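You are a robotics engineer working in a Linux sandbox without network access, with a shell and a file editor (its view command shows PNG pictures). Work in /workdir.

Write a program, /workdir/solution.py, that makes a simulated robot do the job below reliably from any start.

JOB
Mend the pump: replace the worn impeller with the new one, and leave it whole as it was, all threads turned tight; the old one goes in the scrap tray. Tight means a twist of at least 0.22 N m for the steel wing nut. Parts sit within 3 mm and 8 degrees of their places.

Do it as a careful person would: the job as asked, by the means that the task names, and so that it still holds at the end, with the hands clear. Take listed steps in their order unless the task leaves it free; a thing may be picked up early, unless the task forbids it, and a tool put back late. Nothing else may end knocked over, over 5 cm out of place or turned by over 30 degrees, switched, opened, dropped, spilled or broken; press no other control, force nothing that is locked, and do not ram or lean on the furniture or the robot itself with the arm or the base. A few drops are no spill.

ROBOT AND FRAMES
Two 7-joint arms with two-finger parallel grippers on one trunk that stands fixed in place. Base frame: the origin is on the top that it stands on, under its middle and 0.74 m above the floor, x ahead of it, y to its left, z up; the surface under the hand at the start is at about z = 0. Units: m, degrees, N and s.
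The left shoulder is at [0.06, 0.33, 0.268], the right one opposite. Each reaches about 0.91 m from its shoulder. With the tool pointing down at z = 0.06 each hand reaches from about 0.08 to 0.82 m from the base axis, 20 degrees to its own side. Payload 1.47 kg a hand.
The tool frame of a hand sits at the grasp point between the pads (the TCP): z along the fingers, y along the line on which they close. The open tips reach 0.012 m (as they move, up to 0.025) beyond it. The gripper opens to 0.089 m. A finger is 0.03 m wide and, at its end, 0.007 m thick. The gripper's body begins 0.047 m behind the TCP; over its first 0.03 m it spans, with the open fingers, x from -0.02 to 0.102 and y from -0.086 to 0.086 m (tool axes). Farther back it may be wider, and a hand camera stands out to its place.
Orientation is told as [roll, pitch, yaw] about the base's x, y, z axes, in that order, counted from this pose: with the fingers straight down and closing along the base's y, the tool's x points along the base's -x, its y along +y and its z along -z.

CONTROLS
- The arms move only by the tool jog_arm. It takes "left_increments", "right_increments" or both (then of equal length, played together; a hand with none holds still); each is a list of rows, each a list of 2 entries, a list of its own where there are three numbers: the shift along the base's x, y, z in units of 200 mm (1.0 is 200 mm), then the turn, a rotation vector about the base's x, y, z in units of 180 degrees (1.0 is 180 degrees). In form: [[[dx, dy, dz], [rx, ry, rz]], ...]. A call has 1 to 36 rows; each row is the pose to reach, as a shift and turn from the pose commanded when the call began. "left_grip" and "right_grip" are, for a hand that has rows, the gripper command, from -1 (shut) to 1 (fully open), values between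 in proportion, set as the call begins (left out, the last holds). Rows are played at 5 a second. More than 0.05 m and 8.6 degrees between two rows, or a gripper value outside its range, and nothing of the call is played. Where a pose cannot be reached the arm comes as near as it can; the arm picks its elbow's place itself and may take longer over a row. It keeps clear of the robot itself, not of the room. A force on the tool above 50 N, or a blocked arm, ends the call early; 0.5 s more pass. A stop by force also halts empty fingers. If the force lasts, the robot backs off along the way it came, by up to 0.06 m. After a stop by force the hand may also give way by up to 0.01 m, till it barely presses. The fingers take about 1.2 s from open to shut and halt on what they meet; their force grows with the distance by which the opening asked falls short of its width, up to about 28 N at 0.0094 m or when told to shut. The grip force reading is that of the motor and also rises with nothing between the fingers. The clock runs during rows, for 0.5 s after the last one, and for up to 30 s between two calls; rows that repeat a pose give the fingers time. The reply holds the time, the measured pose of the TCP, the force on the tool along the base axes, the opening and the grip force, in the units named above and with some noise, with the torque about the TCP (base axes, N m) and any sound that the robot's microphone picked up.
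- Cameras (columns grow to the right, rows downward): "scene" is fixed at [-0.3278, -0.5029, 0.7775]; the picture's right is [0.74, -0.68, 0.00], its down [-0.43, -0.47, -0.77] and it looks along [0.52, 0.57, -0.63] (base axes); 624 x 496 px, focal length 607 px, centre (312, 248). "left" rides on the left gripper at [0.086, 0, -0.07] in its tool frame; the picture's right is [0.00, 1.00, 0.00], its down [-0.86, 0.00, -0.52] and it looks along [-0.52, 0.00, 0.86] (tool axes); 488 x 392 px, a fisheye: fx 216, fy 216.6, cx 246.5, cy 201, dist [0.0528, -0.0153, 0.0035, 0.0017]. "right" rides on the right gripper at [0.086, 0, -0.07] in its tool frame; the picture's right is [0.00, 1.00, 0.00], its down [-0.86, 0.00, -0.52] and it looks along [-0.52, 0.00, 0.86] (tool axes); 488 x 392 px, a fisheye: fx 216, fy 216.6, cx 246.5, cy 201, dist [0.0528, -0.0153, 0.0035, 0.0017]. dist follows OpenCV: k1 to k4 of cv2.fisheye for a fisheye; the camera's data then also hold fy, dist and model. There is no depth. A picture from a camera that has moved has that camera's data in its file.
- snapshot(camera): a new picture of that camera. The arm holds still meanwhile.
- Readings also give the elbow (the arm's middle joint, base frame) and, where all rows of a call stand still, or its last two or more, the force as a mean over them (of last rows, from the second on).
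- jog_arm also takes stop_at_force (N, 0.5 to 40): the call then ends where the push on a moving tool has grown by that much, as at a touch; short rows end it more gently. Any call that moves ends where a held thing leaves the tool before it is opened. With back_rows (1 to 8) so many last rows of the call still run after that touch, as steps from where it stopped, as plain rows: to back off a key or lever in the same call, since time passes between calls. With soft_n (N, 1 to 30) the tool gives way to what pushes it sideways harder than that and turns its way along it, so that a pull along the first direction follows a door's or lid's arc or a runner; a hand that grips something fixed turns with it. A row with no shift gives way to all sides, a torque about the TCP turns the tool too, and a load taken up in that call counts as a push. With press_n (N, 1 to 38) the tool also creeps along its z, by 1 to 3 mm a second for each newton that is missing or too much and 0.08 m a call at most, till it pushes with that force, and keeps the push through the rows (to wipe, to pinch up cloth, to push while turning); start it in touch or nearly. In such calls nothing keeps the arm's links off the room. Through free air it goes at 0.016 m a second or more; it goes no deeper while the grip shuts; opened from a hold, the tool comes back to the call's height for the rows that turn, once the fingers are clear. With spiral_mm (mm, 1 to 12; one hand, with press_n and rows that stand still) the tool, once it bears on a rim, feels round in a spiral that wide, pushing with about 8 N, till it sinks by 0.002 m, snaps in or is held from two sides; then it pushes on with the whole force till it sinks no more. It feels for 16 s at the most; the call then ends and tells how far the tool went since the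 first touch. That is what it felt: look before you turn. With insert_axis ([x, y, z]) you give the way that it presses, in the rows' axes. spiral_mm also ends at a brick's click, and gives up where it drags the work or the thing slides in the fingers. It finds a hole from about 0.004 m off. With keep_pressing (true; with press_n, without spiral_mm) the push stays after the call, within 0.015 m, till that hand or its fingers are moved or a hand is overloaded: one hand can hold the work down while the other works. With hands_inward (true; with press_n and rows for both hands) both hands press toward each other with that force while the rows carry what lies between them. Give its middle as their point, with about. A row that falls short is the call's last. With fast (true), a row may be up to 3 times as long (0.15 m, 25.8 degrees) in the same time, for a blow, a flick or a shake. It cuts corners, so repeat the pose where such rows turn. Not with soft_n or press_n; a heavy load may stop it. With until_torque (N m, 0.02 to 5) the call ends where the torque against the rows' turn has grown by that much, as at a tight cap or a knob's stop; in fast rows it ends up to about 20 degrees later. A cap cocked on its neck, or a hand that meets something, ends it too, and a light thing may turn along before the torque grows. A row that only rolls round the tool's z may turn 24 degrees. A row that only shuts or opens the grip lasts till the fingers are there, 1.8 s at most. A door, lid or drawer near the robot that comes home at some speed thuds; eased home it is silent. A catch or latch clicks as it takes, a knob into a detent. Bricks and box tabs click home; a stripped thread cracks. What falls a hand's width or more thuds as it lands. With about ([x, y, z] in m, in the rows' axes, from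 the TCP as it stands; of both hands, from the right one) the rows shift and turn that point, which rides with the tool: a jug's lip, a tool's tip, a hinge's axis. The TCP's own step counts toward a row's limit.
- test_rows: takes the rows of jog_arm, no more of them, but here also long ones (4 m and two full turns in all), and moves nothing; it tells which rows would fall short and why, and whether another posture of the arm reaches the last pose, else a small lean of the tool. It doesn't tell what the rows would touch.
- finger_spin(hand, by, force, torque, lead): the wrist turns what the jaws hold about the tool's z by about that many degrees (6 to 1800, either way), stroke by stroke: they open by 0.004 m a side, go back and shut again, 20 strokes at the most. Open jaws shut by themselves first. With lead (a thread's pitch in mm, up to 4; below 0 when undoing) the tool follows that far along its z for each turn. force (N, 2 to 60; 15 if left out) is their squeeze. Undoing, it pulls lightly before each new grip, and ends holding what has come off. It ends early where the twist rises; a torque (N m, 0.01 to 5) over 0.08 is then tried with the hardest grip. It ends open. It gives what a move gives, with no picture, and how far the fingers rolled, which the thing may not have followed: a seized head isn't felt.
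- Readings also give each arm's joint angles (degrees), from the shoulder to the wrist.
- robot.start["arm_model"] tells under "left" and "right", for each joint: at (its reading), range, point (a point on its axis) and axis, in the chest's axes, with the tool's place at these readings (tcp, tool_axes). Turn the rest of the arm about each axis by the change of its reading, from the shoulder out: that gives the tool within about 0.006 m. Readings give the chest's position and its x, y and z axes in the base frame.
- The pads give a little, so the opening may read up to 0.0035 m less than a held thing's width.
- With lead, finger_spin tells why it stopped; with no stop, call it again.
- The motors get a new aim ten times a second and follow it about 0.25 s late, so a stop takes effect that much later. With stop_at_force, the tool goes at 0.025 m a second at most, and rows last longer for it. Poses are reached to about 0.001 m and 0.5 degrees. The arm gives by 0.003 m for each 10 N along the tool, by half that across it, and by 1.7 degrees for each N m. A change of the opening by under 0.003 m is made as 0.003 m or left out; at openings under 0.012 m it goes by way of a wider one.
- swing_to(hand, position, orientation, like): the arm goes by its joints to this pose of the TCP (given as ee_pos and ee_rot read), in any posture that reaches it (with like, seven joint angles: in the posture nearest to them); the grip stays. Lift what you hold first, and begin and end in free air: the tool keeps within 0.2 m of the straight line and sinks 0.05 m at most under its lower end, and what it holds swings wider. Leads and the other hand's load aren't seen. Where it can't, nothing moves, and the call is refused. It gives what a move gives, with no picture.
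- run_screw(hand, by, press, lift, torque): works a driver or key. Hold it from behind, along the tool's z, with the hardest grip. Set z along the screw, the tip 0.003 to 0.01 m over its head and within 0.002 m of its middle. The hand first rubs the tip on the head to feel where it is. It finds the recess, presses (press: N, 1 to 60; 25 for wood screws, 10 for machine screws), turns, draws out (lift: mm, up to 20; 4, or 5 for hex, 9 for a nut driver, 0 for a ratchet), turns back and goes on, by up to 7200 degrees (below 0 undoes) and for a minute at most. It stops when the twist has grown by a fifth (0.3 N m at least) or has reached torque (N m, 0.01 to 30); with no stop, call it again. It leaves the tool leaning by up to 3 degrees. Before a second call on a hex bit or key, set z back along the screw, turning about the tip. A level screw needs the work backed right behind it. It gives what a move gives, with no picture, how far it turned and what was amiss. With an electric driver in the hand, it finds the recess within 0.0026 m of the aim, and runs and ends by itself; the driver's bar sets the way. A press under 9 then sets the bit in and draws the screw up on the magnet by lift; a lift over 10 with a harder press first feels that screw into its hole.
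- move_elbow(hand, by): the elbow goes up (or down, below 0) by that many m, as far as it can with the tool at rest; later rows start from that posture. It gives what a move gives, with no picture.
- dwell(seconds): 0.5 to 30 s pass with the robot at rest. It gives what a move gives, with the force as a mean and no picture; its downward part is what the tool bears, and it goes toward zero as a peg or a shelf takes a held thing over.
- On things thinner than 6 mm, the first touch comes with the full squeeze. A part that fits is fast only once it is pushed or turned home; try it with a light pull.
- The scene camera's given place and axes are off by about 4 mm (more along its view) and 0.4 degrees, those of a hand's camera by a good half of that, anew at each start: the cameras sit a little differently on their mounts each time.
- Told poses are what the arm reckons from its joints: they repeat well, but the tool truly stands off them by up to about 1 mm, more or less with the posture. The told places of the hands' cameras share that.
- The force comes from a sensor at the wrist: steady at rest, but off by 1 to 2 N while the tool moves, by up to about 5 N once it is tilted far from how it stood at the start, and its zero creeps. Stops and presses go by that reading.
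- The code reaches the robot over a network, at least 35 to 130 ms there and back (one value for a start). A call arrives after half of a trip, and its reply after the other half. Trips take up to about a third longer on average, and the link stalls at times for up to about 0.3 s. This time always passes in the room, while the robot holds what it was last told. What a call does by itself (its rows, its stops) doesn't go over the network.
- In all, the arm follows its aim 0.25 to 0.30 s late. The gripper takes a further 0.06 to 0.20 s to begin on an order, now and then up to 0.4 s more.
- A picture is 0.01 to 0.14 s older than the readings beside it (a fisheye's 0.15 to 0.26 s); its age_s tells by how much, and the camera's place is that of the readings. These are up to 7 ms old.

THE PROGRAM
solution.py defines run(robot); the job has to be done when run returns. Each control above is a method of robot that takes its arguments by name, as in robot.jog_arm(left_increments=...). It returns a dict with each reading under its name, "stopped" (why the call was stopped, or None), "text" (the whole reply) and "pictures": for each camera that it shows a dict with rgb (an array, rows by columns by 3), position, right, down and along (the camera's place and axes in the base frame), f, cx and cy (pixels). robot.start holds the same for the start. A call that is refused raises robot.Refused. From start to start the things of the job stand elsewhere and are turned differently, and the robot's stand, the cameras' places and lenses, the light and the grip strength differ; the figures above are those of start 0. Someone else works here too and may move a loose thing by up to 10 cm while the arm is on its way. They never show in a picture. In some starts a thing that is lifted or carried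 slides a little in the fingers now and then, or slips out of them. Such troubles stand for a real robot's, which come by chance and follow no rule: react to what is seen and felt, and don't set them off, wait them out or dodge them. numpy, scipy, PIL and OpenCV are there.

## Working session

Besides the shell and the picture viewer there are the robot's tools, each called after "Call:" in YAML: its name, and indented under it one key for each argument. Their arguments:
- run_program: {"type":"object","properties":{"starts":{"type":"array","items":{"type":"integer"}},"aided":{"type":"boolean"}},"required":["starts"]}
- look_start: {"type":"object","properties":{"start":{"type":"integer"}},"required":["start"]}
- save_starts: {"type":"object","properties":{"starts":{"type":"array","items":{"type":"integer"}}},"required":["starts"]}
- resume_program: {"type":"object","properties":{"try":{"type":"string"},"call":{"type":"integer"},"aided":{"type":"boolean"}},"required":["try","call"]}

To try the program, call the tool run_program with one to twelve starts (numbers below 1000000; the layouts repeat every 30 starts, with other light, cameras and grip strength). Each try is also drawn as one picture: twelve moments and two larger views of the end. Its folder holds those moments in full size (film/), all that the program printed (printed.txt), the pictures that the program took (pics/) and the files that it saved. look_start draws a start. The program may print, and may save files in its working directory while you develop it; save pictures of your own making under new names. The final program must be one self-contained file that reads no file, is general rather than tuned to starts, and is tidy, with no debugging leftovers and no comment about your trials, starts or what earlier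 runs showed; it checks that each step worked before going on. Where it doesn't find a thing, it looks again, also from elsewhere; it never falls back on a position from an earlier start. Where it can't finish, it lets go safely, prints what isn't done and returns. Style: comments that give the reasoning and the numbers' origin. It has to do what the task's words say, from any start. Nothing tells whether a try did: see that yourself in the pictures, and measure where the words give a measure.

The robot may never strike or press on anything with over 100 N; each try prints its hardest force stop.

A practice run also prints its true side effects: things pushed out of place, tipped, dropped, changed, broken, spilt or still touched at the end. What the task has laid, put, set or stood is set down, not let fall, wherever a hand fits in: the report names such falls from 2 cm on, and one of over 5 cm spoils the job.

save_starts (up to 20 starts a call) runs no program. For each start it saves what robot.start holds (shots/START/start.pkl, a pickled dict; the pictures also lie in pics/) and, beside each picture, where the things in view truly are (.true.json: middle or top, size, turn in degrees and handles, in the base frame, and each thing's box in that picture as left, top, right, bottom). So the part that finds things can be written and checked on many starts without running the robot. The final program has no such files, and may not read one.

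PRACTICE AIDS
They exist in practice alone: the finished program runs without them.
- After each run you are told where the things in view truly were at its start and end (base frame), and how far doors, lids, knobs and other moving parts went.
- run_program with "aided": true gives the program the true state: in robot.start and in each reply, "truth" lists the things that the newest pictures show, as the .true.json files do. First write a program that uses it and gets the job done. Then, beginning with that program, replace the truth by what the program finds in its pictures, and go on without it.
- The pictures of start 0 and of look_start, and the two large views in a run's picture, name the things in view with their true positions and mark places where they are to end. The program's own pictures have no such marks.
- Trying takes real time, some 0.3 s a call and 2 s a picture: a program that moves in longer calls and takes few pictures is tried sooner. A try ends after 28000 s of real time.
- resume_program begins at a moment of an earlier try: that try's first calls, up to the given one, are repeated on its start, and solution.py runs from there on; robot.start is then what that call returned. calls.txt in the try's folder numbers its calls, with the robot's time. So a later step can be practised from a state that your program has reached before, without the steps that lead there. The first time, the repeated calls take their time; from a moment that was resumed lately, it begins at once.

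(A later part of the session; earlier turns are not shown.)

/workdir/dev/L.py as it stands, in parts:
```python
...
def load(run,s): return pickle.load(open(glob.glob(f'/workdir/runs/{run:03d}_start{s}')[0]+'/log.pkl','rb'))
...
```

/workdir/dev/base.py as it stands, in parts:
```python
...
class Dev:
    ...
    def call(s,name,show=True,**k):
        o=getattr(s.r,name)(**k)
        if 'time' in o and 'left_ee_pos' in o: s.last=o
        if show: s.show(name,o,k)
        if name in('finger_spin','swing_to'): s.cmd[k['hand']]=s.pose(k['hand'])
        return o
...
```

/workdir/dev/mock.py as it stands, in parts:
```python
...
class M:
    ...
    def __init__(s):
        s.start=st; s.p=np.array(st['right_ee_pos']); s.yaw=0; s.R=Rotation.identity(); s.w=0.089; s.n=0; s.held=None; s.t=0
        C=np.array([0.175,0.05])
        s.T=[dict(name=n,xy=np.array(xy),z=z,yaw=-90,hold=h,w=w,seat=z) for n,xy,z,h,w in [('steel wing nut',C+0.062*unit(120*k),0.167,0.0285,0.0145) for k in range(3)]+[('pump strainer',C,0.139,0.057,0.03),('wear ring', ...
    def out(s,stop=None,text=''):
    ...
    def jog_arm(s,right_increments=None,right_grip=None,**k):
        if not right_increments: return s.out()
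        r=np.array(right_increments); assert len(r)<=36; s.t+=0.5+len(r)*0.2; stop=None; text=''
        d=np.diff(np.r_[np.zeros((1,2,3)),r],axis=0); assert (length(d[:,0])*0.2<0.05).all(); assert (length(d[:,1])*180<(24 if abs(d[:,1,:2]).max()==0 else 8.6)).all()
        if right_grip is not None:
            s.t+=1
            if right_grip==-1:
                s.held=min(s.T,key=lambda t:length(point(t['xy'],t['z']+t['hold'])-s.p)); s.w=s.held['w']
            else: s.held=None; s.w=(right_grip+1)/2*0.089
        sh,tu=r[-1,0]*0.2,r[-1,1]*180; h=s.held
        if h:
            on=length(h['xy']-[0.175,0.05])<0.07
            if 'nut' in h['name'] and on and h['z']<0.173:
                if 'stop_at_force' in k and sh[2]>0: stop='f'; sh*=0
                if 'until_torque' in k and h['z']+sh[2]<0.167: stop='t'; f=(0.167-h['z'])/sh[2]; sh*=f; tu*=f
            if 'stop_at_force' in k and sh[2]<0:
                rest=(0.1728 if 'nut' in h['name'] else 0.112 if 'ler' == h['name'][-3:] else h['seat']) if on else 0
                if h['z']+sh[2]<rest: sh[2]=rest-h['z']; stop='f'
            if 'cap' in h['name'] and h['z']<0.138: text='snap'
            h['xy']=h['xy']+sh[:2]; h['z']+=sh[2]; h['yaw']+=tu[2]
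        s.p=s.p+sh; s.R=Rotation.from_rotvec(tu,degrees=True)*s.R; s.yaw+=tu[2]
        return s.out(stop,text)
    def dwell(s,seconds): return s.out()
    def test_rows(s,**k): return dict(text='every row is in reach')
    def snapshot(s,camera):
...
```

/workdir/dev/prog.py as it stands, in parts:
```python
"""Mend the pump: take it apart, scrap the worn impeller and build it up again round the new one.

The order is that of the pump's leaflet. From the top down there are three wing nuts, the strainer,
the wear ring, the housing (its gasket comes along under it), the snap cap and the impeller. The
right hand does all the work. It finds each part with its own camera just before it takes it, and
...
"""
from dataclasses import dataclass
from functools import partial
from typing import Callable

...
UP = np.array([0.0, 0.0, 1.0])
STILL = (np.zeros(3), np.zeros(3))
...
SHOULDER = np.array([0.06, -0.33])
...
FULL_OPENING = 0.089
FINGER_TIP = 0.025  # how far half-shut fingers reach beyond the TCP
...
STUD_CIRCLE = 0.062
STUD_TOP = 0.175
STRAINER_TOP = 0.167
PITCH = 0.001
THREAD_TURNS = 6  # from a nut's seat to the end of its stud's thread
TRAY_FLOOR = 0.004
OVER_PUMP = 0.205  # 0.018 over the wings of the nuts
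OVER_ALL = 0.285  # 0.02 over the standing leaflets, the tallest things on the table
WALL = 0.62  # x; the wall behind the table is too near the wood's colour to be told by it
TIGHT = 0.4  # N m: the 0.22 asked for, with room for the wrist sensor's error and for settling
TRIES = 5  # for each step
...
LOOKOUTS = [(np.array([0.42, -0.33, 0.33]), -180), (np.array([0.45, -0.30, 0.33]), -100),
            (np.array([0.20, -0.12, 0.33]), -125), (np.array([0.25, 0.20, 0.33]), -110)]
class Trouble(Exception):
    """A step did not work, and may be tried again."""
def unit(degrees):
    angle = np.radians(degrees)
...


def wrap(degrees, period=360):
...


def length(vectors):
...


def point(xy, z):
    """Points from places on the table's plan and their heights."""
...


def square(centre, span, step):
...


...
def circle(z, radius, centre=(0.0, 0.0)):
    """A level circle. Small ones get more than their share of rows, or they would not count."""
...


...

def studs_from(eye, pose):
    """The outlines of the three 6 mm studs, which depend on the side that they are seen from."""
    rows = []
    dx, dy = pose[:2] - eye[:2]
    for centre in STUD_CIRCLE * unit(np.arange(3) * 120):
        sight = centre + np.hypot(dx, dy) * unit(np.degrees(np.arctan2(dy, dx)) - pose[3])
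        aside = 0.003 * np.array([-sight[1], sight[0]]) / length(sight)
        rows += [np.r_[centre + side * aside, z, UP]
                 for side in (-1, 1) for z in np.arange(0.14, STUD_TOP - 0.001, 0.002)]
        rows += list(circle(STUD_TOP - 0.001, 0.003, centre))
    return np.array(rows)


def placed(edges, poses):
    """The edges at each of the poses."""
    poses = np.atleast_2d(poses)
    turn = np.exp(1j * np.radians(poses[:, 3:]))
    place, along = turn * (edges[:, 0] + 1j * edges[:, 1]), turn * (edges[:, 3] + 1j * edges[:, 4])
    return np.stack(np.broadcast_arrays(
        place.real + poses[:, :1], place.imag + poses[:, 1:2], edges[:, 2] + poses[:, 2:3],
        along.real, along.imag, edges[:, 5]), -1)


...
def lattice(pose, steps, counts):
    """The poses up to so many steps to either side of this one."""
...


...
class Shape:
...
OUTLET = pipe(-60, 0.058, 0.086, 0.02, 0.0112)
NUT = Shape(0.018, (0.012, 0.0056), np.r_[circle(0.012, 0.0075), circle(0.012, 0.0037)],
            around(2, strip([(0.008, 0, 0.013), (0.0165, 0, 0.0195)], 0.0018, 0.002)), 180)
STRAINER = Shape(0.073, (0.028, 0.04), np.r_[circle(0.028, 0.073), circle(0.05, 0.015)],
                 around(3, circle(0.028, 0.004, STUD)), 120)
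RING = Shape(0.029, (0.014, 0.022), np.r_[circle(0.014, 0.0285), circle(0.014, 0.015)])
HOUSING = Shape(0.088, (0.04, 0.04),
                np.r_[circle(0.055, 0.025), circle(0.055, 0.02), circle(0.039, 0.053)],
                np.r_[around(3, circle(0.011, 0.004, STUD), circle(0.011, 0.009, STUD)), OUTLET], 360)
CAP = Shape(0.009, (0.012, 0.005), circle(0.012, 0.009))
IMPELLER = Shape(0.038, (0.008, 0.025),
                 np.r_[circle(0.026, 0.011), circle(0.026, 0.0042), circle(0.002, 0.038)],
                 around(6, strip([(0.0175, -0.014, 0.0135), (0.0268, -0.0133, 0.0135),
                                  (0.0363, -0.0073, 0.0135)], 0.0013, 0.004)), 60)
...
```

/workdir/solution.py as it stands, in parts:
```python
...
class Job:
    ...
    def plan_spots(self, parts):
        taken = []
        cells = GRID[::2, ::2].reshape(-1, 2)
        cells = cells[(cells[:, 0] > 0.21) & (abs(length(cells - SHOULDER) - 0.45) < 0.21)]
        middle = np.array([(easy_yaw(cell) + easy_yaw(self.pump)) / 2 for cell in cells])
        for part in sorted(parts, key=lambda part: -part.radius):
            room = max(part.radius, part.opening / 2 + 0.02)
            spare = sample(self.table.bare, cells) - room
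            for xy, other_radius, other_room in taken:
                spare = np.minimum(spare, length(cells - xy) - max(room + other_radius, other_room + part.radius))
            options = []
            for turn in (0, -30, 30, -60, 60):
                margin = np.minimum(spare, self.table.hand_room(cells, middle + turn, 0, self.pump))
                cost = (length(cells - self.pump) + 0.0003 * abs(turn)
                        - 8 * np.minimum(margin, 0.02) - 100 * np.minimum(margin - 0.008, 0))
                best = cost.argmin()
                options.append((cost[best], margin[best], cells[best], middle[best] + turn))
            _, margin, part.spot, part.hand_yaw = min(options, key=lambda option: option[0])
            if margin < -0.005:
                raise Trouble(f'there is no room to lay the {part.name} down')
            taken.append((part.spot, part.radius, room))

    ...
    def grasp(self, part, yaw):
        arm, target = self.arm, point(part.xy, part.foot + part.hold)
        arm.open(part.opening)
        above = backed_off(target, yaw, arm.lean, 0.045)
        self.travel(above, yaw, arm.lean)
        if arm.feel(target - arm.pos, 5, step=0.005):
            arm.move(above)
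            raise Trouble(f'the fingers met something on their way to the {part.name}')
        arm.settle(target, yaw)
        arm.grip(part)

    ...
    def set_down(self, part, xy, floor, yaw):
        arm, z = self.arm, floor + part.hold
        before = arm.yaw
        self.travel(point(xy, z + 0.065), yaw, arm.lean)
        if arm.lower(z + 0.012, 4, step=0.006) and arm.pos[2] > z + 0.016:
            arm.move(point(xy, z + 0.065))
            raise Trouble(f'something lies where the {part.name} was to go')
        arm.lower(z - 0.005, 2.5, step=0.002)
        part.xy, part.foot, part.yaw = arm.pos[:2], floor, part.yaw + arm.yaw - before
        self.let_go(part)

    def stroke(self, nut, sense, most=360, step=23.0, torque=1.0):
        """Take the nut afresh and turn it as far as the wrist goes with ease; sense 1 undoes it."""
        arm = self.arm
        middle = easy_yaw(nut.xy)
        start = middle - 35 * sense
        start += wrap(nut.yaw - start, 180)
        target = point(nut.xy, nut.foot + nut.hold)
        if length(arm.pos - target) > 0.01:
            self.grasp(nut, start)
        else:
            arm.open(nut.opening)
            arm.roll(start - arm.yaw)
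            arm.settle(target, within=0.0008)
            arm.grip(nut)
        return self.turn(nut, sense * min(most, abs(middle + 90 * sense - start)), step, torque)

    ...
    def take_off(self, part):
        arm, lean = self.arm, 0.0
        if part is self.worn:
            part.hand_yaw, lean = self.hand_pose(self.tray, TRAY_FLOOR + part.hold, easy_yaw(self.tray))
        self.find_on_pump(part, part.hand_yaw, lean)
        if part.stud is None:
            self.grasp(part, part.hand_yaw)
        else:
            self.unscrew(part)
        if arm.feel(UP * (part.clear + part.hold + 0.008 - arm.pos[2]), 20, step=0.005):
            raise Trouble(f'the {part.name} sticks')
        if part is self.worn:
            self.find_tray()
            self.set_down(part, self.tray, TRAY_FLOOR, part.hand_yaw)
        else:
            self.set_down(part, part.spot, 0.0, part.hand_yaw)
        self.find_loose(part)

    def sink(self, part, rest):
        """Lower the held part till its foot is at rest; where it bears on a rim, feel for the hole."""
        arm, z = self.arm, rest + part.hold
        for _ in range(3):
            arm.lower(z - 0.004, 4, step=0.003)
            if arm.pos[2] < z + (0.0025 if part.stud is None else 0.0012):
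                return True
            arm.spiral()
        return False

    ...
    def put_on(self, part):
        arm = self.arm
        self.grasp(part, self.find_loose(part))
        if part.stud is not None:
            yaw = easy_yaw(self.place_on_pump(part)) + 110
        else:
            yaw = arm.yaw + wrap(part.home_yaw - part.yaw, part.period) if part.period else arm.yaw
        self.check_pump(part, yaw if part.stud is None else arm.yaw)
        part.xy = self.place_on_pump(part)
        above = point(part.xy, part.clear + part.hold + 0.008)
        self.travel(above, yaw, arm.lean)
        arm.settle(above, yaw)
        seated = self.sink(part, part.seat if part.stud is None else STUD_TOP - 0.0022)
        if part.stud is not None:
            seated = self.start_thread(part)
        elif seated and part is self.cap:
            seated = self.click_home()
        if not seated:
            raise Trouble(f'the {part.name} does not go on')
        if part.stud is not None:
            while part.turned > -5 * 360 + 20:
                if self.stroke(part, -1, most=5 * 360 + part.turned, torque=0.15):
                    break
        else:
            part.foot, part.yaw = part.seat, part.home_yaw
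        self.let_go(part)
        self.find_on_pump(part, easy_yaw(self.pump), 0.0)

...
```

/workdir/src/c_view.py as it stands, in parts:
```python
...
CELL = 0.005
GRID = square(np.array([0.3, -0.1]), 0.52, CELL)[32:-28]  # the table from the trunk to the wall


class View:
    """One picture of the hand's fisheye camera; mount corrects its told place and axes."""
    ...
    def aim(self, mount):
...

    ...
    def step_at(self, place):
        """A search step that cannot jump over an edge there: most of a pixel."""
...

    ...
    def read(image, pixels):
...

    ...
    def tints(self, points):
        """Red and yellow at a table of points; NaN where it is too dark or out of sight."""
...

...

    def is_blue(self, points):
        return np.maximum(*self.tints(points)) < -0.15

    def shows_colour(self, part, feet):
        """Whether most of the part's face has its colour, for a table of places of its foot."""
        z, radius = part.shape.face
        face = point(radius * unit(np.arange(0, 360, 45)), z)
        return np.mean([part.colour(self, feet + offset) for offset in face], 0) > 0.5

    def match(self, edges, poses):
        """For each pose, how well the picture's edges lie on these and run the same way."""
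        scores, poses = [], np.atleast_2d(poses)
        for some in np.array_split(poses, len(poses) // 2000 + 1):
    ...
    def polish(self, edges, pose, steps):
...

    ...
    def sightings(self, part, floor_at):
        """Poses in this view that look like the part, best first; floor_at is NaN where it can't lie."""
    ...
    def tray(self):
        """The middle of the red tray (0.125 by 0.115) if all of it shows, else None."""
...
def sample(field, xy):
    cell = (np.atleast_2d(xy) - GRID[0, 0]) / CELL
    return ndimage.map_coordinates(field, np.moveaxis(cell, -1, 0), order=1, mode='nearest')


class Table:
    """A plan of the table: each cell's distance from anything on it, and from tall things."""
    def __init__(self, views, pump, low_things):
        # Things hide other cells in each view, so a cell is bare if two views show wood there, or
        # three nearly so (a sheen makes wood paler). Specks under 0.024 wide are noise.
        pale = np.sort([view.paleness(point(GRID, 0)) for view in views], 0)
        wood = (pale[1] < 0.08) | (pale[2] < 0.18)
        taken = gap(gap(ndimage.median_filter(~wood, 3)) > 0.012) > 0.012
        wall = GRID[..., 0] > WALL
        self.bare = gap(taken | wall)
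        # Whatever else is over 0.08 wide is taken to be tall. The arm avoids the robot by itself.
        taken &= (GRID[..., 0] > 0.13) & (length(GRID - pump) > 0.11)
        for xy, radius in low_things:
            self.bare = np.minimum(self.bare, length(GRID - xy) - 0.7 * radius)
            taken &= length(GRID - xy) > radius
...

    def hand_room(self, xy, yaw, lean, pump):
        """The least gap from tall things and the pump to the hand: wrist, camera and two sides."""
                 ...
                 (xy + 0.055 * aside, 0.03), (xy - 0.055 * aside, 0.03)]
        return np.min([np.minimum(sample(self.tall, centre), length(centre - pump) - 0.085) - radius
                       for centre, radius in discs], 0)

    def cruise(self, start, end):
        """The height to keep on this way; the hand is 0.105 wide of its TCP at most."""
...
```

```bash
cd /workdir && python3 - <<'E'
import re
s=open('src/c_view.py').read()
s=s.replace('''    def is_blue(self, points):
        return np.maximum(*self.tints(points)) < -0.15

''','')
s=s.replace('''    def shows_colour(self, part, feet):
        """Whether most of the part's face has its colour, for a table of places of its foot."""
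        z, radius = part.shape.face
        face = point(radius * unit(np.arange(0, 360, 45)), z)
        return np.mean([part.colour(self, feet + offset) for offset in face], 0) > 0.5
''','''    def shows_colour(self, part, feet):
        """Whether most of the part's face has its colour, for a table of places of its foot."""
        z, radius = part.shape.face
        face = point(radius * unit(np.arange(0, 360, 45)), z)
        return np.mean([part.colour(self, feet + offset) for offset in face], 0) > 0.5

    def confirms(self, part, pose, score):
        return score > FOUND and self.shows_colour(part, pose[None, None, :3]).all()
''')
s=s.replace('''GRID = square(np.array([0.3, -0.1]), 0.52, CELL)[32:-28]  # the table from the trunk to the wall
''','''GRID = square(np.array([0.3, -0.1]), 0.52, CELL)[32:-28]  # the table from the trunk to the wall
FOUND = 0.8  # an edge score: a part in its right place gives over 1, chance edges under 0.7
''')
open('src/c_view.py','w').write(s)
s=open('src/b_shape.py').read()
a=s.index('def studs_from'); b=s.index('def placed')
s=s[:a]+'''def stud(centre, sight):
    """The outline of a 6 mm stud's upper part, for an eye that looks along sight."""
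    aside = 0.003 * np.array([-sight[1], sight[0]]) / length(sight)
    sides = [np.r_[centre + side * aside, z, UP]
             for side in (-1, 1) for z in np.arange(0.14, STUD_TOP - 0.001, 0.002)]
    return np.r_[sides, circle(STUD_TOP - 0.001, 0.003, centre)]


'''+s[b:]
s=s.rstrip()+'''
MOTOR = Shape(0.074, (0.106, 0.03), np.r_[circle(0.1, 0.074), circle(0.106, 0.046)])


@dataclass(eq=False)
class Part:
    """A part of the pump: its measures, and where it was last seen, held or put."""
    name: str
    shape: Shape
    colour: Callable
    seat: float  # the height of its foot on the pump
    clear: float = 0.0  # the height of the top of what it slides on
    hold: float = 0.0  # the TCP over its foot: the fingertips stay just off what lies under them
    width: float = 0.0  # of what the fingers close on
    opening: float = 0.0  # leaves some 8 mm a side
    stud: int = None  # for a nut, which stud it belongs on
    fitted: bool = True  # on the pump, and not loose
    turns: float = 0.0  # for a nut, how far it is undone
    xy: np.ndarray = None
    foot: float = 0.0
    yaw: float = 0.0
    home_yaw: float = 0.0  # how it sat, from the first stud's bearing
    spot: np.ndarray = None  # where it is to be laid down, with the hand at this yaw and lean
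    hand_yaw: float = None
    lean: float = 0.0

    @property
    def is_nut(self):
        return self.stud is not None


'''
open('src/b_shape.py','w').write(s)
E
cat > src/d_arm.py <<'E'
# ---------------------------------------------------------------------------------------- moving

def attitude(yaw, lean):
    """The hand's turn from straight down; a lean takes the wrist toward the camera's side."""
    return Rotation.from_euler('yz', [-lean, yaw], degrees=True)


def easy_yaw(xy):
    """The yaw at which the last wrist joint is in the middle of its range of 175 either way."""
    dx, dy = xy[:2] - SHOULDER
    return np.degrees(np.arctan2(dy, dx)) - 180


def backed_off(target, yaw, lean, rise):
    """The place so much higher than target, back along the fingers."""
    back = attitude(yaw, lean).apply(UP)
    return target + back * rise / back[2]


def increments(rows):
    """Rows of shift and turn in the units of jog_arm."""
    return [[(shift / 0.2).tolist(), (turn / 180).tolist()] for shift, turn in rows]


class Arm:
    """The right arm. Moves are reckoned from the measured pose, so errors do not add up."""

    def __init__(self, robot):
        self.robot = robot
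        self.reply = robot.start
        self.lean = 0.0
        self.load = None
        self.snapped = False

    @property
    def pos(self):
        return np.array(self.reply['right_ee_pos'])

    @property
    def yaw(self):
        """Not wrapped: the wrist joint tells which turn the hand is in."""
        rough = easy_yaw(self.pos) - self.reply['right_joint angles'][6]
        return rough + wrap(self.reply['right_ee_rot'][2] - rough)

    @property
    def width(self):
        return self.reply['right_grip_width']

    @property
    def push(self):
        return self.reply['right_wrist_force'][2]

    def row_to(self, target, yaw, lean):
        now = Rotation.from_euler('xyz', self.reply['right_ee_rot'], degrees=True)
        return target - self.pos, (attitude(yaw, lean) * now.inv()).as_rotvec(degrees=True)

    def jog(self, rows, **options):
        """Play the rows and see that the load is still held; true if the call was stopped."""
        self.reply = self.robot.jog_arm(right_increments=increments(rows), **options)
        self.snapped |= 'snap' in self.reply['text']
        if self.load:
            part = self.load
            part.xy = self.pos[:2]
            if 'left the tool' in self.reply['text'] or self.width < part.width - 0.005:
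                self.load = None
                raise Trouble(f'the {part.name} slipped out of the fingers')
        return bool(self.reply['stopped'])

    def reaches(self, way, yaw, lean):
        """The first row goes half the way, so that a turn of over 180 is tried the right way round."""
        half = self.row_to((self.pos + way[0]) / 2, (self.yaw + yaw) / 2, lean)
        rows = increments([half] + [self.row_to(place, yaw, lean) for place in way])
        return 'every row is in reach' in self.robot.test_rows(right_increments=rows)['text']

    def move(self, target, yaw=None, lean=None, **options):
        """Go straight, in rows under the limits of 0.05 m and 8.6 degrees and calls under 180."""
        start = np.r_[self.pos, self.yaw, self.lean]
        end = np.r_[target, start[3] if yaw is None else yaw, self.lean if lean is None else lean]
        steps = int(max(length((end - start)[:3]) / 0.04, length((end - start)[3:]) / 7.5)) + 1
        for leg in np.array_split(np.linspace(start, end, steps + 1)[1:], (steps + 19) // 20):
            self.lean = leg[-1, 4]
            stopped = self.jog([self.row_to(pose[:3], *pose[3:]) for pose in leg], **options)
            if stopped or length(self.pos - leg[-1, :3]) > 0.012:
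                raise Trouble(f'the hand did not get to {np.round(leg[-1, :3], 3)}')

    def back_off(self, rise):
        self.move(backed_off(self.pos, self.yaw, self.lean, rise))

    def settle(self, target, yaw=None, within=0.0004):
        """Take out the millimetre that a move leaves; in part steps, as the joints stick a little."""
        for _ in range(3):
            shift, turn = self.row_to(target, self.yaw if yaw is None else yaw, self.lean)
            if length(shift[:2]) < within and abs(shift[2]) < 2 * within and length(turn) < 0.4:
                return
            self.jog([(0.7 * shift, 0.7 * turn)])

    def feel(self, shift, force, step):
        """Move till the push has grown by force; true at a touch."""
        steps = min(int(length(shift) / step) + 1, 36)
        rows = [(shift * (i + 1) / steps, np.zeros(3)) for i in range(steps)]
        return self.jog(rows, stop_at_force=force)

    def feel_to(self, z, force, step):
        return self.feel(UP * (z - self.pos[2]), force, step)

    def nudge(self, rise):
        """The second row stands still, so the force is read as a mean."""
        self.jog([(UP * rise, np.zeros(3))] * 2)

    def spiral(self):
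        self.jog([STILL] * 2, press_n=8, spiral_mm=3, insert_axis=[0, 0, -1])

    def roll(self, degrees, rise=0.0, step=23.0, **options):
        """Turn about the vertical; rows that only roll may be 24 degrees long, others 8.6."""
        steps = min(int(abs(degrees) / (min(step, 8) if self.lean else step)) + 1, 36)
        shares = np.arange(1, steps + 1) / steps
        return self.jog([(UP * rise * share, UP * degrees * share) for share in shares], **options)

    def open(self, opening):
        self.load = None
        if abs(self.width - opening) > 0.003:
            self.jog([STILL], right_grip=2 * opening / FULL_OPENING - 1)

    def grip(self, part):
        self.jog([STILL], right_grip=-1)
        if abs(self.width - part.width) > 0.003:
            raise Trouble(f'the fingers shut to {self.width} m, not on the {part.name}')
        self.load = part

    def picture(self):
        """A picture is up to 0.26 s older than its pose, so the arm rests first."""
        self.reply = self.robot.dwell(seconds=0.5)
        return self.robot.snapshot(camera='right')['pictures']['right']


E
cat > src/e_job.py <<'E'
# ---------------------------------------------------------------------------------------- the job

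class Job:
    def __init__(self, robot):
        self.robot, self.arm = robot, Arm(robot)
        self.mount = np.zeros(6)
        self.table = self.tray = self.pump = None
        self.studs = 0.0  # the first stud's bearing from the pump's axis
        grey, yellow = View.is_grey, View.is_yellow
        self.nuts = [Part(f'wing nut {k + 1}', NUT, grey, STRAINER_TOP, STUD_TOP, 0.0285, 0.0145, 0.042, k)
                     for k in range(3)]
        self.strainer = Part('strainer', STRAINER, grey, 0.139, 0.151, 0.057, 0.030, 0.05)
        self.ring = Part('wear ring', RING, yellow, 0.148, 0.155, 0.028, 0.0564, 0.072)
        self.housing = Part('housing', HOUSING, grey, 0.100, STUD_TOP, 0.065, 0.0496, 0.066)
        self.cap = Part('impeller cap', CAP, yellow, 0.139, 0.147, 0.0275, 0.0178, 0.032)
        self.worn = Part('worn impeller', IMPELLER, View.is_rusty, 0.112, 0.147, 0.04, 0.0212, 0.036)
        self.new = Part('new impeller', IMPELLER, grey, 0.112, 0.147, 0.04, 0.0212, 0.036, fitted=False)
        self.motor = Part('motor', MOTOR, grey, 0.0)
        self.covers = [self.strainer, self.ring, self.housing, self.cap]
        self.stack = self.covers + [self.worn, self.new, self.motor]

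    # -- what is where

    def top(self):
        return next(part for part in self.stack if part.fitted)

    def home(self, part):
        """The place of the part's foot on the pump."""
        xy = self.pump + STUD_CIRCLE * unit(self.studs + 120 * part.stud) if part.is_nut else self.pump
        return point(xy, part.seat + PITCH * part.turns)

    def neighbours(self, part):
        """The other parts that lie about."""
        return [other for other in self.nuts + self.stack if other is not part and not other.fitted]

    def floor(self, part, xy):
        """The height at which the part would lie loose at these places; NaN where it cannot."""
        z = np.where(length(xy - self.tray) < 0.055, TRAY_FLOOR, 0.0)
        z = np.where(sample(self.table.tall, xy) > 0, z, np.nan)
        on_pump = STRAINER_TOP if part.is_nut and self.strainer.fitted else np.nan
        z = np.where(length(xy - self.pump) < STRAINER.radius, on_pump, z)
        for other in self.neighbours(part) + [nut for nut in self.nuts if nut.fitted]:
            z = np.where(length(xy - other.xy) < 0.7 * other.shape.radius, np.nan, z)
        return z

    # -- getting about

    def travel(self, target, yaw, lean):
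        """Up, over and down; the last stretch slowly where the hand has little room."""
        arm, options = self.arm, {}
        top = arm.load.hold if arm.load else FINGER_TIP
        top += self.table.cruise(arm.pos[:2], target[:2]) if self.table else OVER_ALL
        if length(arm.pos[:2] - target[:2]) > 0.02 or abs(yaw - arm.yaw) > 20:
            if arm.pos[2] < top - 0.003:
                arm.back_off(top - arm.pos[2])
            if target[2] < top - 0.003:
                arm.move(backed_off(target, yaw, lean, top - target[2]), yaw, lean)
        if target[2] < min(arm.pos[2], OVER_PUMP) and self.table.hand_room(target[:2], yaw, lean) < 0:
            options['stop_at_force'] = 6
        arm.move(target, yaw, lean, **options)

    def look(self, target, yaw, lean=0.0):
        self.travel(target, yaw, lean)
        return View(self.arm.picture(), self.mount)

    def look_round(self, near=None):
        """New views for as long as they are asked for: first from over a place, then from afar."""
        poses = [(place, yaw + turn) for turn in (0, 40) for place, yaw in LOOKOUTS]
        if near is not None:
            near = np.array([min(near[0], WALL - 0.11), near[1]])
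            z = self.table.cruise(near, near) + 0.04
            poses = [(point(near, z), easy_yaw(near) + turn) for turn in (0, 70, -70)] + poses
        for place, yaw in poses:
            if self.arm.reaches([point(place[:2], 0.33), place], yaw, 0.0):
                yield self.look(place, yaw)

    def hand_pose(self, part, foot, wanted):
        """The yaw, near to wanted, and the lean that give the hand room to hold the part there."""
        xy = foot[:2]
        if part.is_nut:
            # The wings have to lie between the pads, which bring them into line from 35 degrees off.
            wanted += wrap(part.yaw - wanted, 180)
            turns = [turn + half for turn in (0, -15, 15, -35, 35) for half in (0, -180, 180)]
        else:
            turns = [0, -20, 20, -40, 40, -60, 60, -90, 90]
        poses = [(wanted + turn, lean) for lean in (0, 12, 20) for turn in turns
                 if lean >= part.lean and abs(wanted + turn - easy_yaw(xy)) < 150]

        def want_of_room(pose):
            fingers = xy + np.outer([-1, 1], (part.opening / 2 + 0.004) * unit(pose[0] + 90))
            gaps = [length(fingers - other.xy).min() - other.shape.radius - 0.012
                    for other in self.neighbours(part) if other.foot + 0.05 > foot[2]]
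            return -min(0, self.table.hand_room(xy, *pose), *gaps)

        for yaw, lean in sorted(poses, key=want_of_room):
            way = [backed_off(foot + UP * part.hold, yaw, lean, rise) for rise in (OVER_PUMP, 0.1, 0)]
            if self.arm.reaches(way, yaw, lean):
                return yaw, lean
        return None

    # -- finding things

    def calibrate(self, xy):
        """Find how the camera really sits from five views of the strainer; None if it isn't there.

        As the hand turns about its own axis, a camera that is off sees the strainer wander, and the
        two heights tell a shift of the camera from a tilt.
        """
        views, seen = [], []
        for z, turn in ((0.33, 90), (0.27, 90), (0.27, 0), (0.27, -90), (0.33, -90)):
            view = self.look(point(xy, z), easy_yaw(xy) + turn)
            pose, score = view.centre(STRAINER, np.r_[xy, self.strainer.seat, 0], 0.018, depth=0.014)
            if not view.confirms(self.strainer, pose, score):
                return None
            views.append(view)
            seen.append(view.axes @ (pose[:3] - view.eye))

        def misfit(unknown):
            """In units of the likely error: the mount's as described, 0.3 mm across the line of sight."""
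            errors = [unknown[2:5] / 0.0025, unknown[5:] / 0.004]
            for view, place in zip(views, seen):
                view.aim(unknown[2:])
                error = view.axes @ (point(unknown[:2], self.strainer.seat) - view.eye) - place
                errors.append((error - 0.7 * place * (error @ place) / (place @ place)) / 0.0003)
            return np.concatenate(errors)

        solved = least_squares(misfit, np.r_[xy, self.mount], x_scale=0.001).x
        self.pump, self.mount = solved[:2], solved[2:]
        return views

    def survey(self):
        """Find the pump, the tray and the new impeller, and make a plan of the table."""
        views = [self.look(*lookout) for lookout in LOOKOUTS]

        def find(name, seen_in):
            for view in chain(views[::-1], self.look_round()):
                view.aim(self.mount)
                found = seen_in(view)
                if found is not None:
                    return found
            raise Trouble(f'the {name} is not to be seen')

        def best_place(part, height, least, view):
            found = view.sightings(part, lambda xy: height)
            return found[0][0][:2] if found and found[0][1] > least else None

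        def pump_in(view):
            # The camera's mount isn't known yet, which about halves the score.
            xy = best_place(self.strainer, self.strainer.seat, FOUND / 2, view)
            return None if xy is None else self.calibrate(xy)

        close = find('pump', pump_in)
        for view in views + close:
            view.aim(self.mount)
        self.find_studs(close[2], self.pump)
        for part in self.nuts + self.stack:
            part.xy = self.home(part)[:2]
        self.tray = find('scrap tray', View.tray)
        # The leaflets show impellers too, so more than the usual score is asked for.
        self.new.xy = find(self.new.name, partial(best_place, self.new, 0.0, 1.25 * FOUND))
        self.table = Table(views + close[::2], self.pump, [(self.tray, 0.1), (self.new.xy, 0.055)])

    def find_studs(self, view, xy):
        """Set the pump's place and bearing by its studs, or their nuts, and its top part at xy."""
        edges = []
        for nut in self.nuts:
            centre = STUD_CIRCLE * unit(self.studs + 120 * nut.stud)
            edges.append(placed(NUT.rims, (*centre, self.home(nut)[2], 0))[0] if nut.fitted
                         else stud(centre, xy + centre - view.eye[:2]))
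        edges, step = np.vstack(edges), view.step_at(point(xy, STUD_TOP))
        turns = lattice((*xy, 0, 0), (0, 0, 0, 0.25), (0, 0, 0, 240))
        pose, _ = view.polish(edges, view.best(edges, turns), np.array([step, step, 0, 0.7]))
        self.pump, self.studs = (xy + pose[:2]) / 2, self.studs + pose[3]

    def sits_on_pump(self, part, yaw=None, lean=0.0):
        """Look for the part in its place on the pump, from up to three sides, and note how it sits."""
        easy = easy_yaw(self.home(part))
        sides = ((easy if yaw is None else yaw, lean, 0.008), (easy + 60, 0, 0.02), (easy - 60, 0, 0.11))
        for yaw, lean, span in sides:
            home = self.home(part)
            # The strainer is the widest, and shows whole between the fingers only from higher up.
            view = self.look(point(home[:2], 0.27 if part is self.strainer else 0.245), yaw, lean)
            # The studs hide the holes that tell the yaw of the strainer and the housing.
            fit = view.centre if part in (self.strainer, self.housing) else view.fit
            pose, score = fit(part.shape, np.r_[home, 0], 0.006 if part.is_nut else span)
            if view.confirms(part, pose, score):
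                part.xy, part.foot, part.yaw = pose[:2], pose[2], pose[3]
                if not part.is_nut:
                    self.find_studs(view, part.xy)
                if part is self.strainer:
                    part.yaw = self.studs
                elif part is self.housing:
                    thirds = lattice((*pose[:3], self.studs), (0, 0, 0, 120), (0, 0, 0, 1))
                    part.yaw = view.best(OUTLET, thirds)[3]
                return True
        return False

    def find_on_pump(self, part, yaw=None, lean=0.0):
        if not self.sits_on_pump(part, yaw, lean):
            raise Trouble(f'the {part.name} is not to be seen on the pump')

    def places_to_try(self, part):
        """Where a loose part was last, and then whatever looks like it, there and farther off."""
        yield np.r_[part.xy, self.floor(part, part.xy[None]), part.yaw]
        for view in self.look_round(part.xy):
            for pose, score in view.sightings(part, partial(self.floor, part)):
                # Print on a box or the robot's screws can pass for a small part from afar.
                cluttered = pose[2] == 0 and sample(self.table.bare, pose[:2])[0] <= 0
                if score > FOUND * (1.5 if cluttered and part is not self.new else 1):
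                    yield pose

    def find_loose(self, part):
        """Find a part that lies about, and end just over it with the hand turned to take it."""
        self.arm.open(part.opening)
        for guess in self.places_to_try(part):
            for _ in range(3):
                part.yaw = guess[3]
                pose = np.isfinite(guess[2]) and self.hand_pose(part, guess[:3], self.grasp_yaw(part, guess))
                if not pose:
                    break
                # From this height the whole part shows between the fingers.
                view = self.look(backed_off(guess[:3] + UP * part.hold, *pose, 0.05 + part.shape.radius), *pose)
                found, score = view.fit(part.shape, guess, 0.02)
                if not view.confirms(part, found, score):
                    break
                turned = part.shape.period and abs(wrap(found[3] - guess[3], part.shape.period)) > 25
                if length(found[:2] - guess[:2]) < 0.01 and not turned:
                    part.xy, part.foot, part.yaw = found[:2], found[2], found[3]
                    return
                guess = found
        raise Trouble(f'the {part.name} is not to be found')

    def turn_home(self, part, yaw):
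        """The least turn that brings a part from this yaw to how it sat on the pump."""
        if part.is_nut or not part.shape.period:
            return 0.0
        return wrap(self.studs + part.home_yaw - yaw, part.shape.period)

    def grasp_yaw(self, part, pose):
        """A yaw to take the part at, such that the wrist can still turn it home."""
        planned = easy_yaw(pose) if part.hand_yaw is None else part.hand_yaw
        return planned - self.turn_home(part, pose[3]) / 2

    def find_tray(self):
        """The first look is from a little beyond it, so that a part in the hand does not hide it."""
        arm = self.arm
        place = point(self.tray + 0.04 * unit(self.worn.hand_yaw), 0.245)
        views = [self.look(place, self.worn.hand_yaw, arm.lean)]
        for view in chain(views, self.look_round(self.tray)):
            found = view.tray()
            if found is not None:
                self.tray = found
                return
        raise Trouble('the scrap tray is not to be seen')

    def plan_spots(self, parts):
        """Choose where each of these parts is to lie, the largest first, and the hand's yaw for it."""
        def room_for(part):
            return max(part.shape.radius, part.opening / 2 + 0.02)

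        taken = [(other.xy, other) for other in self.neighbours(None) if other not in parts]
        # Here the arm reaches straight down with ease, 0.24 to 0.66 from its shoulder.
        cells = GRID[::2, ::2].reshape(-1, 2)
        cells = cells[(cells[:, 0] > 0.21) & (abs(length(cells - SHOULDER) - 0.45) < 0.21)]
        middle = np.array([(easy_yaw(cell) + easy_yaw(self.pump)) / 2 for cell in cells])
        for part in sorted(parts, key=lambda part: -part.shape.radius):
            spare = sample(self.table.bare, cells) - room_for(part)
            for xy, other in taken:
                apart = max(room_for(part) + other.shape.radius, room_for(other) + part.shape.radius)
                spare = np.minimum(spare, length(cells - xy) - apart)
            options = []
            for turn in (0, -30, 30, -60, 60):
                margin = np.minimum(spare, self.table.hand_room(cells, middle + turn, 0))
                # A margin of 0.008 comes first, then one of 0.02, then a short way. At 0.26 from
                # the pump the hand can still take a part that someone moves 0.1 toward it.
                cost = (abs(length(cells - self.pump) - 0.26) + 0.0003 * abs(turn)
                        - 8 * np.minimum(margin, 0.02) - 100 * np.minimum(margin - 0.008, 0))
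                best = cost.argmin()
                options.append((cost[best], margin[best], cells[best], middle[best] + turn))
            _, margin, part.spot, part.hand_yaw = min(options, key=lambda option: option[0])
            if margin < -0.005:
                raise Trouble(f'there is no room to lay the {part.name} down')
            taken.append((part.spot, part))

    # -- handling parts

    def grasp(self, part, yaw):
        arm, target = self.arm, point(part.xy, part.foot + part.hold)
        arm.open(part.opening)
        self.travel(backed_off(target, yaw, arm.lean, 0.045), yaw, arm.lean)
        if arm.feel(target - arm.pos, 5, step=0.005):
            raise Trouble(f'the fingers met something on their way to the {part.name}')
        arm.settle(target, yaw)
        arm.grip(part)

    def let_go(self, part):
        self.arm.open(part.opening)
        self.arm.back_off(0.045)

    def lift_off(self, part):
        """Draw the held part off its studs or shaft; the cap pops off with about half this pull."""
        z = part.clear + part.hold + 0.008
        if self.arm.pos[2] < z and self.arm.feel_to(z, 20, step=0.005):
            self.let_go(part)
            raise Trouble(f'the {part.name} sticks')
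        part.fitted = False

    def pick_up(self, part):
        if not part.fitted:
            self.find_loose(part)
            self.grasp(part, self.arm.yaw + (self.wings_off(part) if part.is_nut else 0))
        elif part.is_nut:
            self.unscrew(part)
            self.lift_off(part)
        else:
            self.find_on_pump(part, part.hand_yaw, part.lean)
            self.grasp(part, self.arm.yaw)
            self.lift_off(part)

    def wings_off(self, nut):
        """The turn from the hand to the nut's wings, unless the hand stands off them for room."""
        off = wrap(nut.yaw - self.arm.yaw, 180)
        return off * (self.table.hand_room(nut.xy, self.arm.yaw + off, self.arm.lean) >= 0)

    def set_down(self, part, xy, floor):
        """Lower the part till it bears, and only then let go."""
        arm, z, before = self.arm, floor + part.hold, self.arm.yaw
        self.travel(point(xy, z + 0.065), part.hand_yaw, arm.lean)
        if arm.feel_to(z + 0.012, 4, step=0.006) and arm.pos[2] > z + 0.016:
            self.table.mark(xy)
            part.spot = None
            raise Trouble(f'something lies where the {part.name} was to go')
        arm.feel_to(z - 0.005, 2.5, step=0.002)
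        part.foot, part.yaw = floor, part.yaw + arm.yaw - before
        self.let_go(part)

    def sink(self, part, rest, within):
        """Lower the held part till its foot is at rest; where it bears on a rim, feel for the hole."""
        arm, z = self.arm, rest + part.hold
        for tries_left in (2, 1, 0):
            arm.feel_to(z - 0.004, 4, step=0.003)
            if arm.pos[2] < z + within:
                return True
            if tries_left:
                arm.spiral()
        return False

    def click_home(self):
        """Push the cap on, 3 N more at a time. It takes about 11 N; at 21 it slides in the fingers."""
        arm, idle, depth = self.arm, self.arm.push, 0.0
        while not arm.snapped and arm.push < idle + 17 and depth < 0.01:
            arm.nudge(-0.001)
            depth += 0.001
        arm.nudge(max(depth - 0.001, 0))
        return arm.snapped

    # -- the wing nuts

    def turn(self, nut, degrees, step=23.0, torque=1.0):
        """Turn the held nut, following its thread; true if it resisted with that torque."""
        arm, before = self.arm, self.arm.yaw
        resisted = arm.roll(degrees, PITCH * degrees / 360, step, until_torque=torque)
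        nut.turns += (arm.yaw - before) / 360
        # Under load the wings lag some 9 degrees behind the pads.
        nut.foot, nut.yaw = self.home(nut)[2], arm.yaw - 9 * np.sign(degrees) * resisted
        return resisted

    def stroke(self, nut, sense, most=360, step=23.0, torque=1.0):
        """Take the nut afresh and turn it as far as the wrist goes with ease; sense 1 undoes it."""
        arm, middle = self.arm, easy_yaw(nut.xy)
        start = middle - 35 * sense
        start += wrap(nut.yaw - start, 180)
        target = point(nut.xy, nut.foot + nut.hold)
        if length(arm.pos - target) > 0.01:
            self.grasp(nut, start)
        else:
            xy = nut.xy
            arm.open(nut.opening)
            arm.roll(start - arm.yaw)
            arm.settle(point(xy, target[2]), within=0.0008)
            arm.grip(nut)
        return self.turn(nut, sense * min(most, abs(middle + 90 * sense - start)), step, torque)

    def is_fast(self):
        """Try the held nut with a light pull."""
        z = self.arm.pos[2]
        fast = self.arm.feel(UP * 0.003, 3, step=0.0015)
        if fast:
            self.arm.nudge(z - self.arm.pos[2])
        return fast

    def unscrew(self, nut):
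        self.find_on_pump(nut)
        while nut.turns < THREAD_TURNS + 3:
            if self.stroke(nut, 1):
                raise Trouble(f'{nut.name} will not turn')
            if nut.turns > THREAD_TURNS - 1.5 and not self.is_fast():
                nut.turns = THREAD_TURNS
                return
        raise Trouble(f'{nut.name} does not come off')

    def screw_on(self, nut):
        """Start the thread with a light push, and run the nut down to a turn above its seat."""
        self.sink(nut, self.home(nut)[2], 0.001)
        self.arm.nudge(-0.0005)
        # A free nut takes next to no torque; 0.15 N m means that it is cocked.
        if self.turn(nut, -220, torque=0.15) or not self.is_fast():
            nut.turns = THREAD_TURNS
            return False
        while nut.turns > 1.05 and not self.stroke(nut, -1, 360 * (nut.turns - 1), torque=0.15):
            pass
        return True

    # -- the steps

    def lay_aside(self, part):
        self.plan_spots([other for other in self.nuts + self.covers if other.fitted or other is part])
        self.note_home(part)
        self.set_down(part, part.spot, 0.0)
        self.find_loose(part)

    def note_home(self, part):
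        """Pick the part up, noting how it sat."""
        fitted = part.fitted
        self.pick_up(part)
        if fitted:
            part.home_yaw = part.yaw - self.studs

    def is_scrapped(self, part):
        self.find_tray()
        self.find_loose(part)
        return length(part.xy - self.tray) < 0.035

    def scrap(self, part):
        if not part.fitted and self.is_scrapped(part):
            return
        pose = self.hand_pose(part, point(self.tray, TRAY_FLOOR), easy_yaw(self.tray))
        if not pose:
            raise Trouble('the scrap tray is out of reach')
        part.hand_yaw, part.lean = pose
        self.note_home(part)
        self.new.home_yaw = part.home_yaw
        self.find_tray()
        self.set_down(part, self.tray, TRAY_FLOOR)
        if not self.is_scrapped(part):
            raise Trouble(f'the {part.name} does not lie in the tray')

    def put_on(self, part):
        arm, loose = self.arm, not part.fitted
        self.pick_up(part)
        if loose:
            part.spot, part.hand_yaw = part.xy, arm.yaw
        xy, turn = self.home(part)[:2], self.turn_home(part, part.yaw)
        # A nut starts with the wrist wound back, so that its first stroke is a long one.
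        yaw = easy_yaw(xy) + 110 if part.is_nut else arm.yaw + turn
        above = point(xy, part.clear + part.hold + 0.008)
        self.travel(above, yaw, arm.lean)
        arm.settle(above, yaw)
        part.yaw += turn
        arm.snapped = False
        if part.is_nut:
            seated = self.screw_on(part)
        else:
            seated = self.sink(part, part.seat, 0.0025) and (part is not self.cap or self.click_home())
        if not seated:
            raise Trouble(f'the {part.name} does not go on')
        part.fitted = True
        self.let_go(part)
        self.find_on_pump(part)
        if abs(self.turn_home(part, part.yaw)) > 8:
            raise Trouble(f'the {part.name} sits turned')

    def tighten(self, nut, torque, step):
        """Short rows end the turn gently, as the stop comes 0.25 s late."""
        self.find_on_pump(nut)
        for _ in range(10):
            if self.stroke(nut, -1, 36 * step - 1, step, torque):
                self.let_go(nut)
                return
        raise Trouble(f'{nut.name} does not get tight')

    def steps(self):
        yield 'find the pump, the tray and the new impeller', self.survey, None
        for part in self.nuts + self.covers:
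            yield f'take off the {part.name}', self.lay_aside, part
        yield 'put the worn impeller in the tray', self.scrap, self.worn
        yield 'see that the shaft is bare', self.find_on_pump, self.motor
        for part in [self.new] + self.covers[::-1] + self.nuts:
            yield f'put on the {part.name}', self.put_on, part
        # In rounds, so that the gasket is drawn down evenly. Each nut eases the others, so the last
        # round is made twice.
        for torque, step in ((0.1, 8), (0.25, 5), (TIGHT, 4), (TIGHT, 4)):
            for nut in self.nuts:
                yield f'tighten {nut.name} to {torque} N m', partial(self.tighten, torque=torque, step=step), nut
        yield 'see that the worn impeller is still in the tray', self.scrap, self.worn

    # -- when something goes wrong

    def free_hand(self):
        """Lay down what the hand holds, unless it is fast on the pump, and come clear."""
        arm, part = self.arm, self.arm.load
        if part is None:
            arm.open(min(arm.width + 0.02, FULL_OPENING))
            arm.back_off(max(OVER_PUMP + FINGER_TIP - arm.pos[2], 0))
        elif part.is_nut and self.is_fast():
            self.let_go(part)
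        else:
            if length(part.xy - self.pump) < 0.08:
                self.lift_off(part)
            if part.spot is None:
                self.plan_spots([part])
            self.set_down(part, part.spot, 0.0)

    def take_stock(self, part):
        """See whether the part is on the pump after all, and where the pump is now."""
        if part is self.motor:
            return
        part.fitted = length(part.xy - self.pump) < 0.12 and self.sits_on_pump(part)
        if part.is_nut and not part.fitted:
            part.turns = THREAD_TURNS
        if part.is_nut or not part.fitted:
            self.find_on_pump(self.top())

    def persist(self, step, part):
        """Try a step till it works; true if it did."""
        for attempt in range(TRIES):
            try:
                if attempt:
                    self.free_hand()
                    if part:
                        self.take_stock(part)
                step(part) if part else step()
                return True
            except (Trouble, self.robot.Refused) as trouble:
                print(f'Trouble: {trouble}')
        return False

    def withdraw(self):
        """Leave the hand empty and clear; a load that can't be put away is set down where it is."""
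        arm, failures = self.arm, (Trouble, self.robot.Refused)
        with suppress(*failures):
            self.free_hand()
        with suppress(*failures):
            if arm.load:
                arm.feel_to(arm.load.hold - 0.005, 3, step=0.004)
                self.let_go(arm.load)
        with suppress(*failures):
            self.travel(*LOOKOUTS[0], 0.0)

    def clear_left_arm(self):
        """The left hand waits out to its own side, at its height, clear of the right one's work."""
        shift = np.array([0.3, 0.5, 0.38]) - self.robot.start['left_ee_pos']
        steps = int(length(shift) / 0.04) + 1
        rows = [(shift * (i + 1) / steps, np.zeros(3)) for i in range(steps)]
        self.robot.jog_arm(left_increments=increments(rows))

    def mend(self):
        self.clear_left_arm()
        left = list(self.steps())
        while left and self.persist(*left[0][1:]):
            left.pop(0)
        self.withdraw()
        print('Not done: ' + '; '.join(step[0] for step in left) if left else 'The pump is mended.')


E
cat > src/f_run.py <<'E'
def run(robot):
    Job(robot).mend()
E
python3 - <<'E'
s=open('src/a_head.py').read()
s=s.replace("from dataclasses import dataclass\nfrom functools import partial\n","from contextlib import suppress\nfrom dataclasses import dataclass\nfrom functools import partial\nfrom itertools import chain\n")
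open('src/a_head.py','w').write(s)
s=open('src/c_view.py').read()
s=s.replace("        wall = GRID[..., 0] > WALL\n","        wall, self.pump = GRID[..., 0] > WALL, pump\n")
s=s.replace('''    def hand_room(self, xy, yaw, lean, pump):''','''    def mark(self, xy):
        """Note that something has come to lie here."""
        self.bare = np.minimum(self.bare, length(GRID - xy) - 0.03)

    def hand_room(self, xy, yaw, lean):''')
s=s.replace('''        return np.min([np.minimum(sample(self.tall, centre), length(centre - pump) - 0.085) - radius
                       for centre, radius in discs], 0)''','''        return np.min([np.minimum(sample(self.tall, centre), length(centre - self.pump) - 0.085) - radius
                       for centre, radius in discs], 0)''')
s=s.replace('''    cell = (np.atleast_2d(xy) - GRID[0, 0]) / CELL
    return ndimage.map_coordinates(field, np.moveaxis(cell, -1, 0), order=1, mode='nearest')''','''    cells = (xy.reshape(-1, 2) - GRID[0, 0]) / CELL
    return ndimage.map_coordinates(field, cells.T, order=1, mode='nearest').reshape(xy.shape[:-1])''')
open('src/c_view.py','w').write(s)
s=open('src/e_job.py').read()
s=s.replace("sample(self.table.bare, pose[:2])[0] <= 0","sample(self.table.bare, pose[:2]) <= 0").replace("self.floor(part, part.xy[None])","self.floor(part, part.xy)")
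open('src/e_job.py','w').write(s)
E
cat src/[a-e]_*.py > dev/prog.py; python3 -c "import sys; sys.path.insert(0,'dev'); import prog"; cat dev/mock.py; wc dev/prog.py
```

```text
import sys,glob,pickle,os; sys.path[:0]=['/workdir']
import solution as S
from solution import *
st=pickle.load(open('shots/0/start.pkl','rb'))
pics=[pickle.load(open(f,'rb'))['pic'] for f in sorted(glob.glob('runs/018_start0/snap_*'))]
os.chdir('/tmp')
class M:
    Refused=RuntimeError
    def __init__(s):
        s.start=st; s.p=np.array(st['right_ee_pos']); s.yaw=0; s.R=Rotation.identity(); s.w=0.089; s.n=0; s.held=None; s.t=0
        C=np.array([0.175,0.05])
        s.T=[dict(name=n,xy=np.array(xy),z=z,yaw=-90,hold=h,w=w,seat=z) for n,xy,z,h,w in [('steel wing nut',C+0.062*unit(120*k),0.167,0.0285,0.0145) for k in range(3)]+[('pump strainer',C,0.139,0.057,0.03),('wear ring',C,0.148,0.028,0.0564),('pump housing',C,0.1,0.065,0.0496),('impeller cap',C,0.139,0.0275,0.018),('worn impeller',C,0.112,0.04,0.0212),('new impeller',(0.053,-0.136),0,0.04,0.0212),('scrap tray',(0.225,-0.113),0,9,0),('pump motor',C,0,9,0)]]
    def out(s,stop=None,text=''):
        tr=[dict(name=t['name'],centre=[*(t['xy']+(0.0085*unit(t['yaw']+90)+0.0085*unit(t['yaw']))*('hous' in t['name'])),0],foot_top_z=[t['z'],0],yaw=t['yaw'],tilt=0) for t in s.T]
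        j7=easy_yaw(s.p)-s.yaw; assert abs(j7)<150 or s.t<8,j7
        return dict(right_ee_pos=s.p.tolist(),right_ee_rot=s.R.as_euler('xyz',degrees=True).tolist(),right_grip_width=s.w,right_wrist_force=[0,0,0],stopped=stop,text=text,truth=tr,time=s.t,**{'right_joint angles':[0]*6+[j7]})
    def jog_arm(s,right_increments=None,right_grip=None,**k):
        if not right_increments: return s.out()
        r=np.array(right_increments); assert len(r)<=36; s.t+=0.5+len(r)*0.2; stop=None; text=''
        d=np.diff(np.r_[np.zeros((1,2,3)),r],axis=0); assert (length(d[:,0])*0.2<0.05).all(); assert (length(d[:,1])*180<(24 if abs(d[:,1,:2]).max()==0 else 8.6)).all()
        if right_grip is not None:
            s.t+=1
            if right_grip==-1:
                s.held=min(s.T,key=lambda t:length(point(t['xy'],t['z']+t['hold'])-s.p)); s.w=s.held['w']
            else: s.held=None; s.w=(right_grip+1)/2*0.089
        sh,tu=r[-1,0]*0.2,r[-1,1]*180; h=s.held
        if h:
            on=length(h['xy']-[0.175,0.05])<0.07
            if 'nut' in h['name'] and on and h['z']<0.173:
                if 'stop_at_force' in k and sh[2]>0: stop='f'; sh*=0
                if 'until_torque' in k and h['z']+sh[2]<0.167: stop='t'; f=(0.167-h['z'])/sh[2]; sh*=f; tu*=f
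            if 'stop_at_force' in k and sh[2]<0:
                rest=(0.1728 if 'nut' in h['name'] else 0.112 if 'ler' == h['name'][-3:] else h['seat']) if on else 0
                if h['z']+sh[2]<rest: sh[2]=rest-h['z']; stop='f'
            if 'cap' in h['name'] and h['z']<0.138: text='snap'
            h['xy']=h['xy']+sh[:2]; h['z']+=sh[2]; h['yaw']+=tu[2]
        s.p=s.p+sh; s.R=Rotation.from_rotvec(tu,degrees=True)*s.R; s.yaw+=tu[2]
        return s.out(stop,text)
    def dwell(s,seconds): return s.out()
    def test_rows(s,**k): return dict(text='every row is in reach')
    def snapshot(s,camera):
        s.n+=1; o=s.out(); o['pictures']={camera:pics[[0,0,1,2,3,4,5,6,7][(s.n-1)%9]]}; return o
run(M())
 1088  6309 50639 dev/prog.py
```

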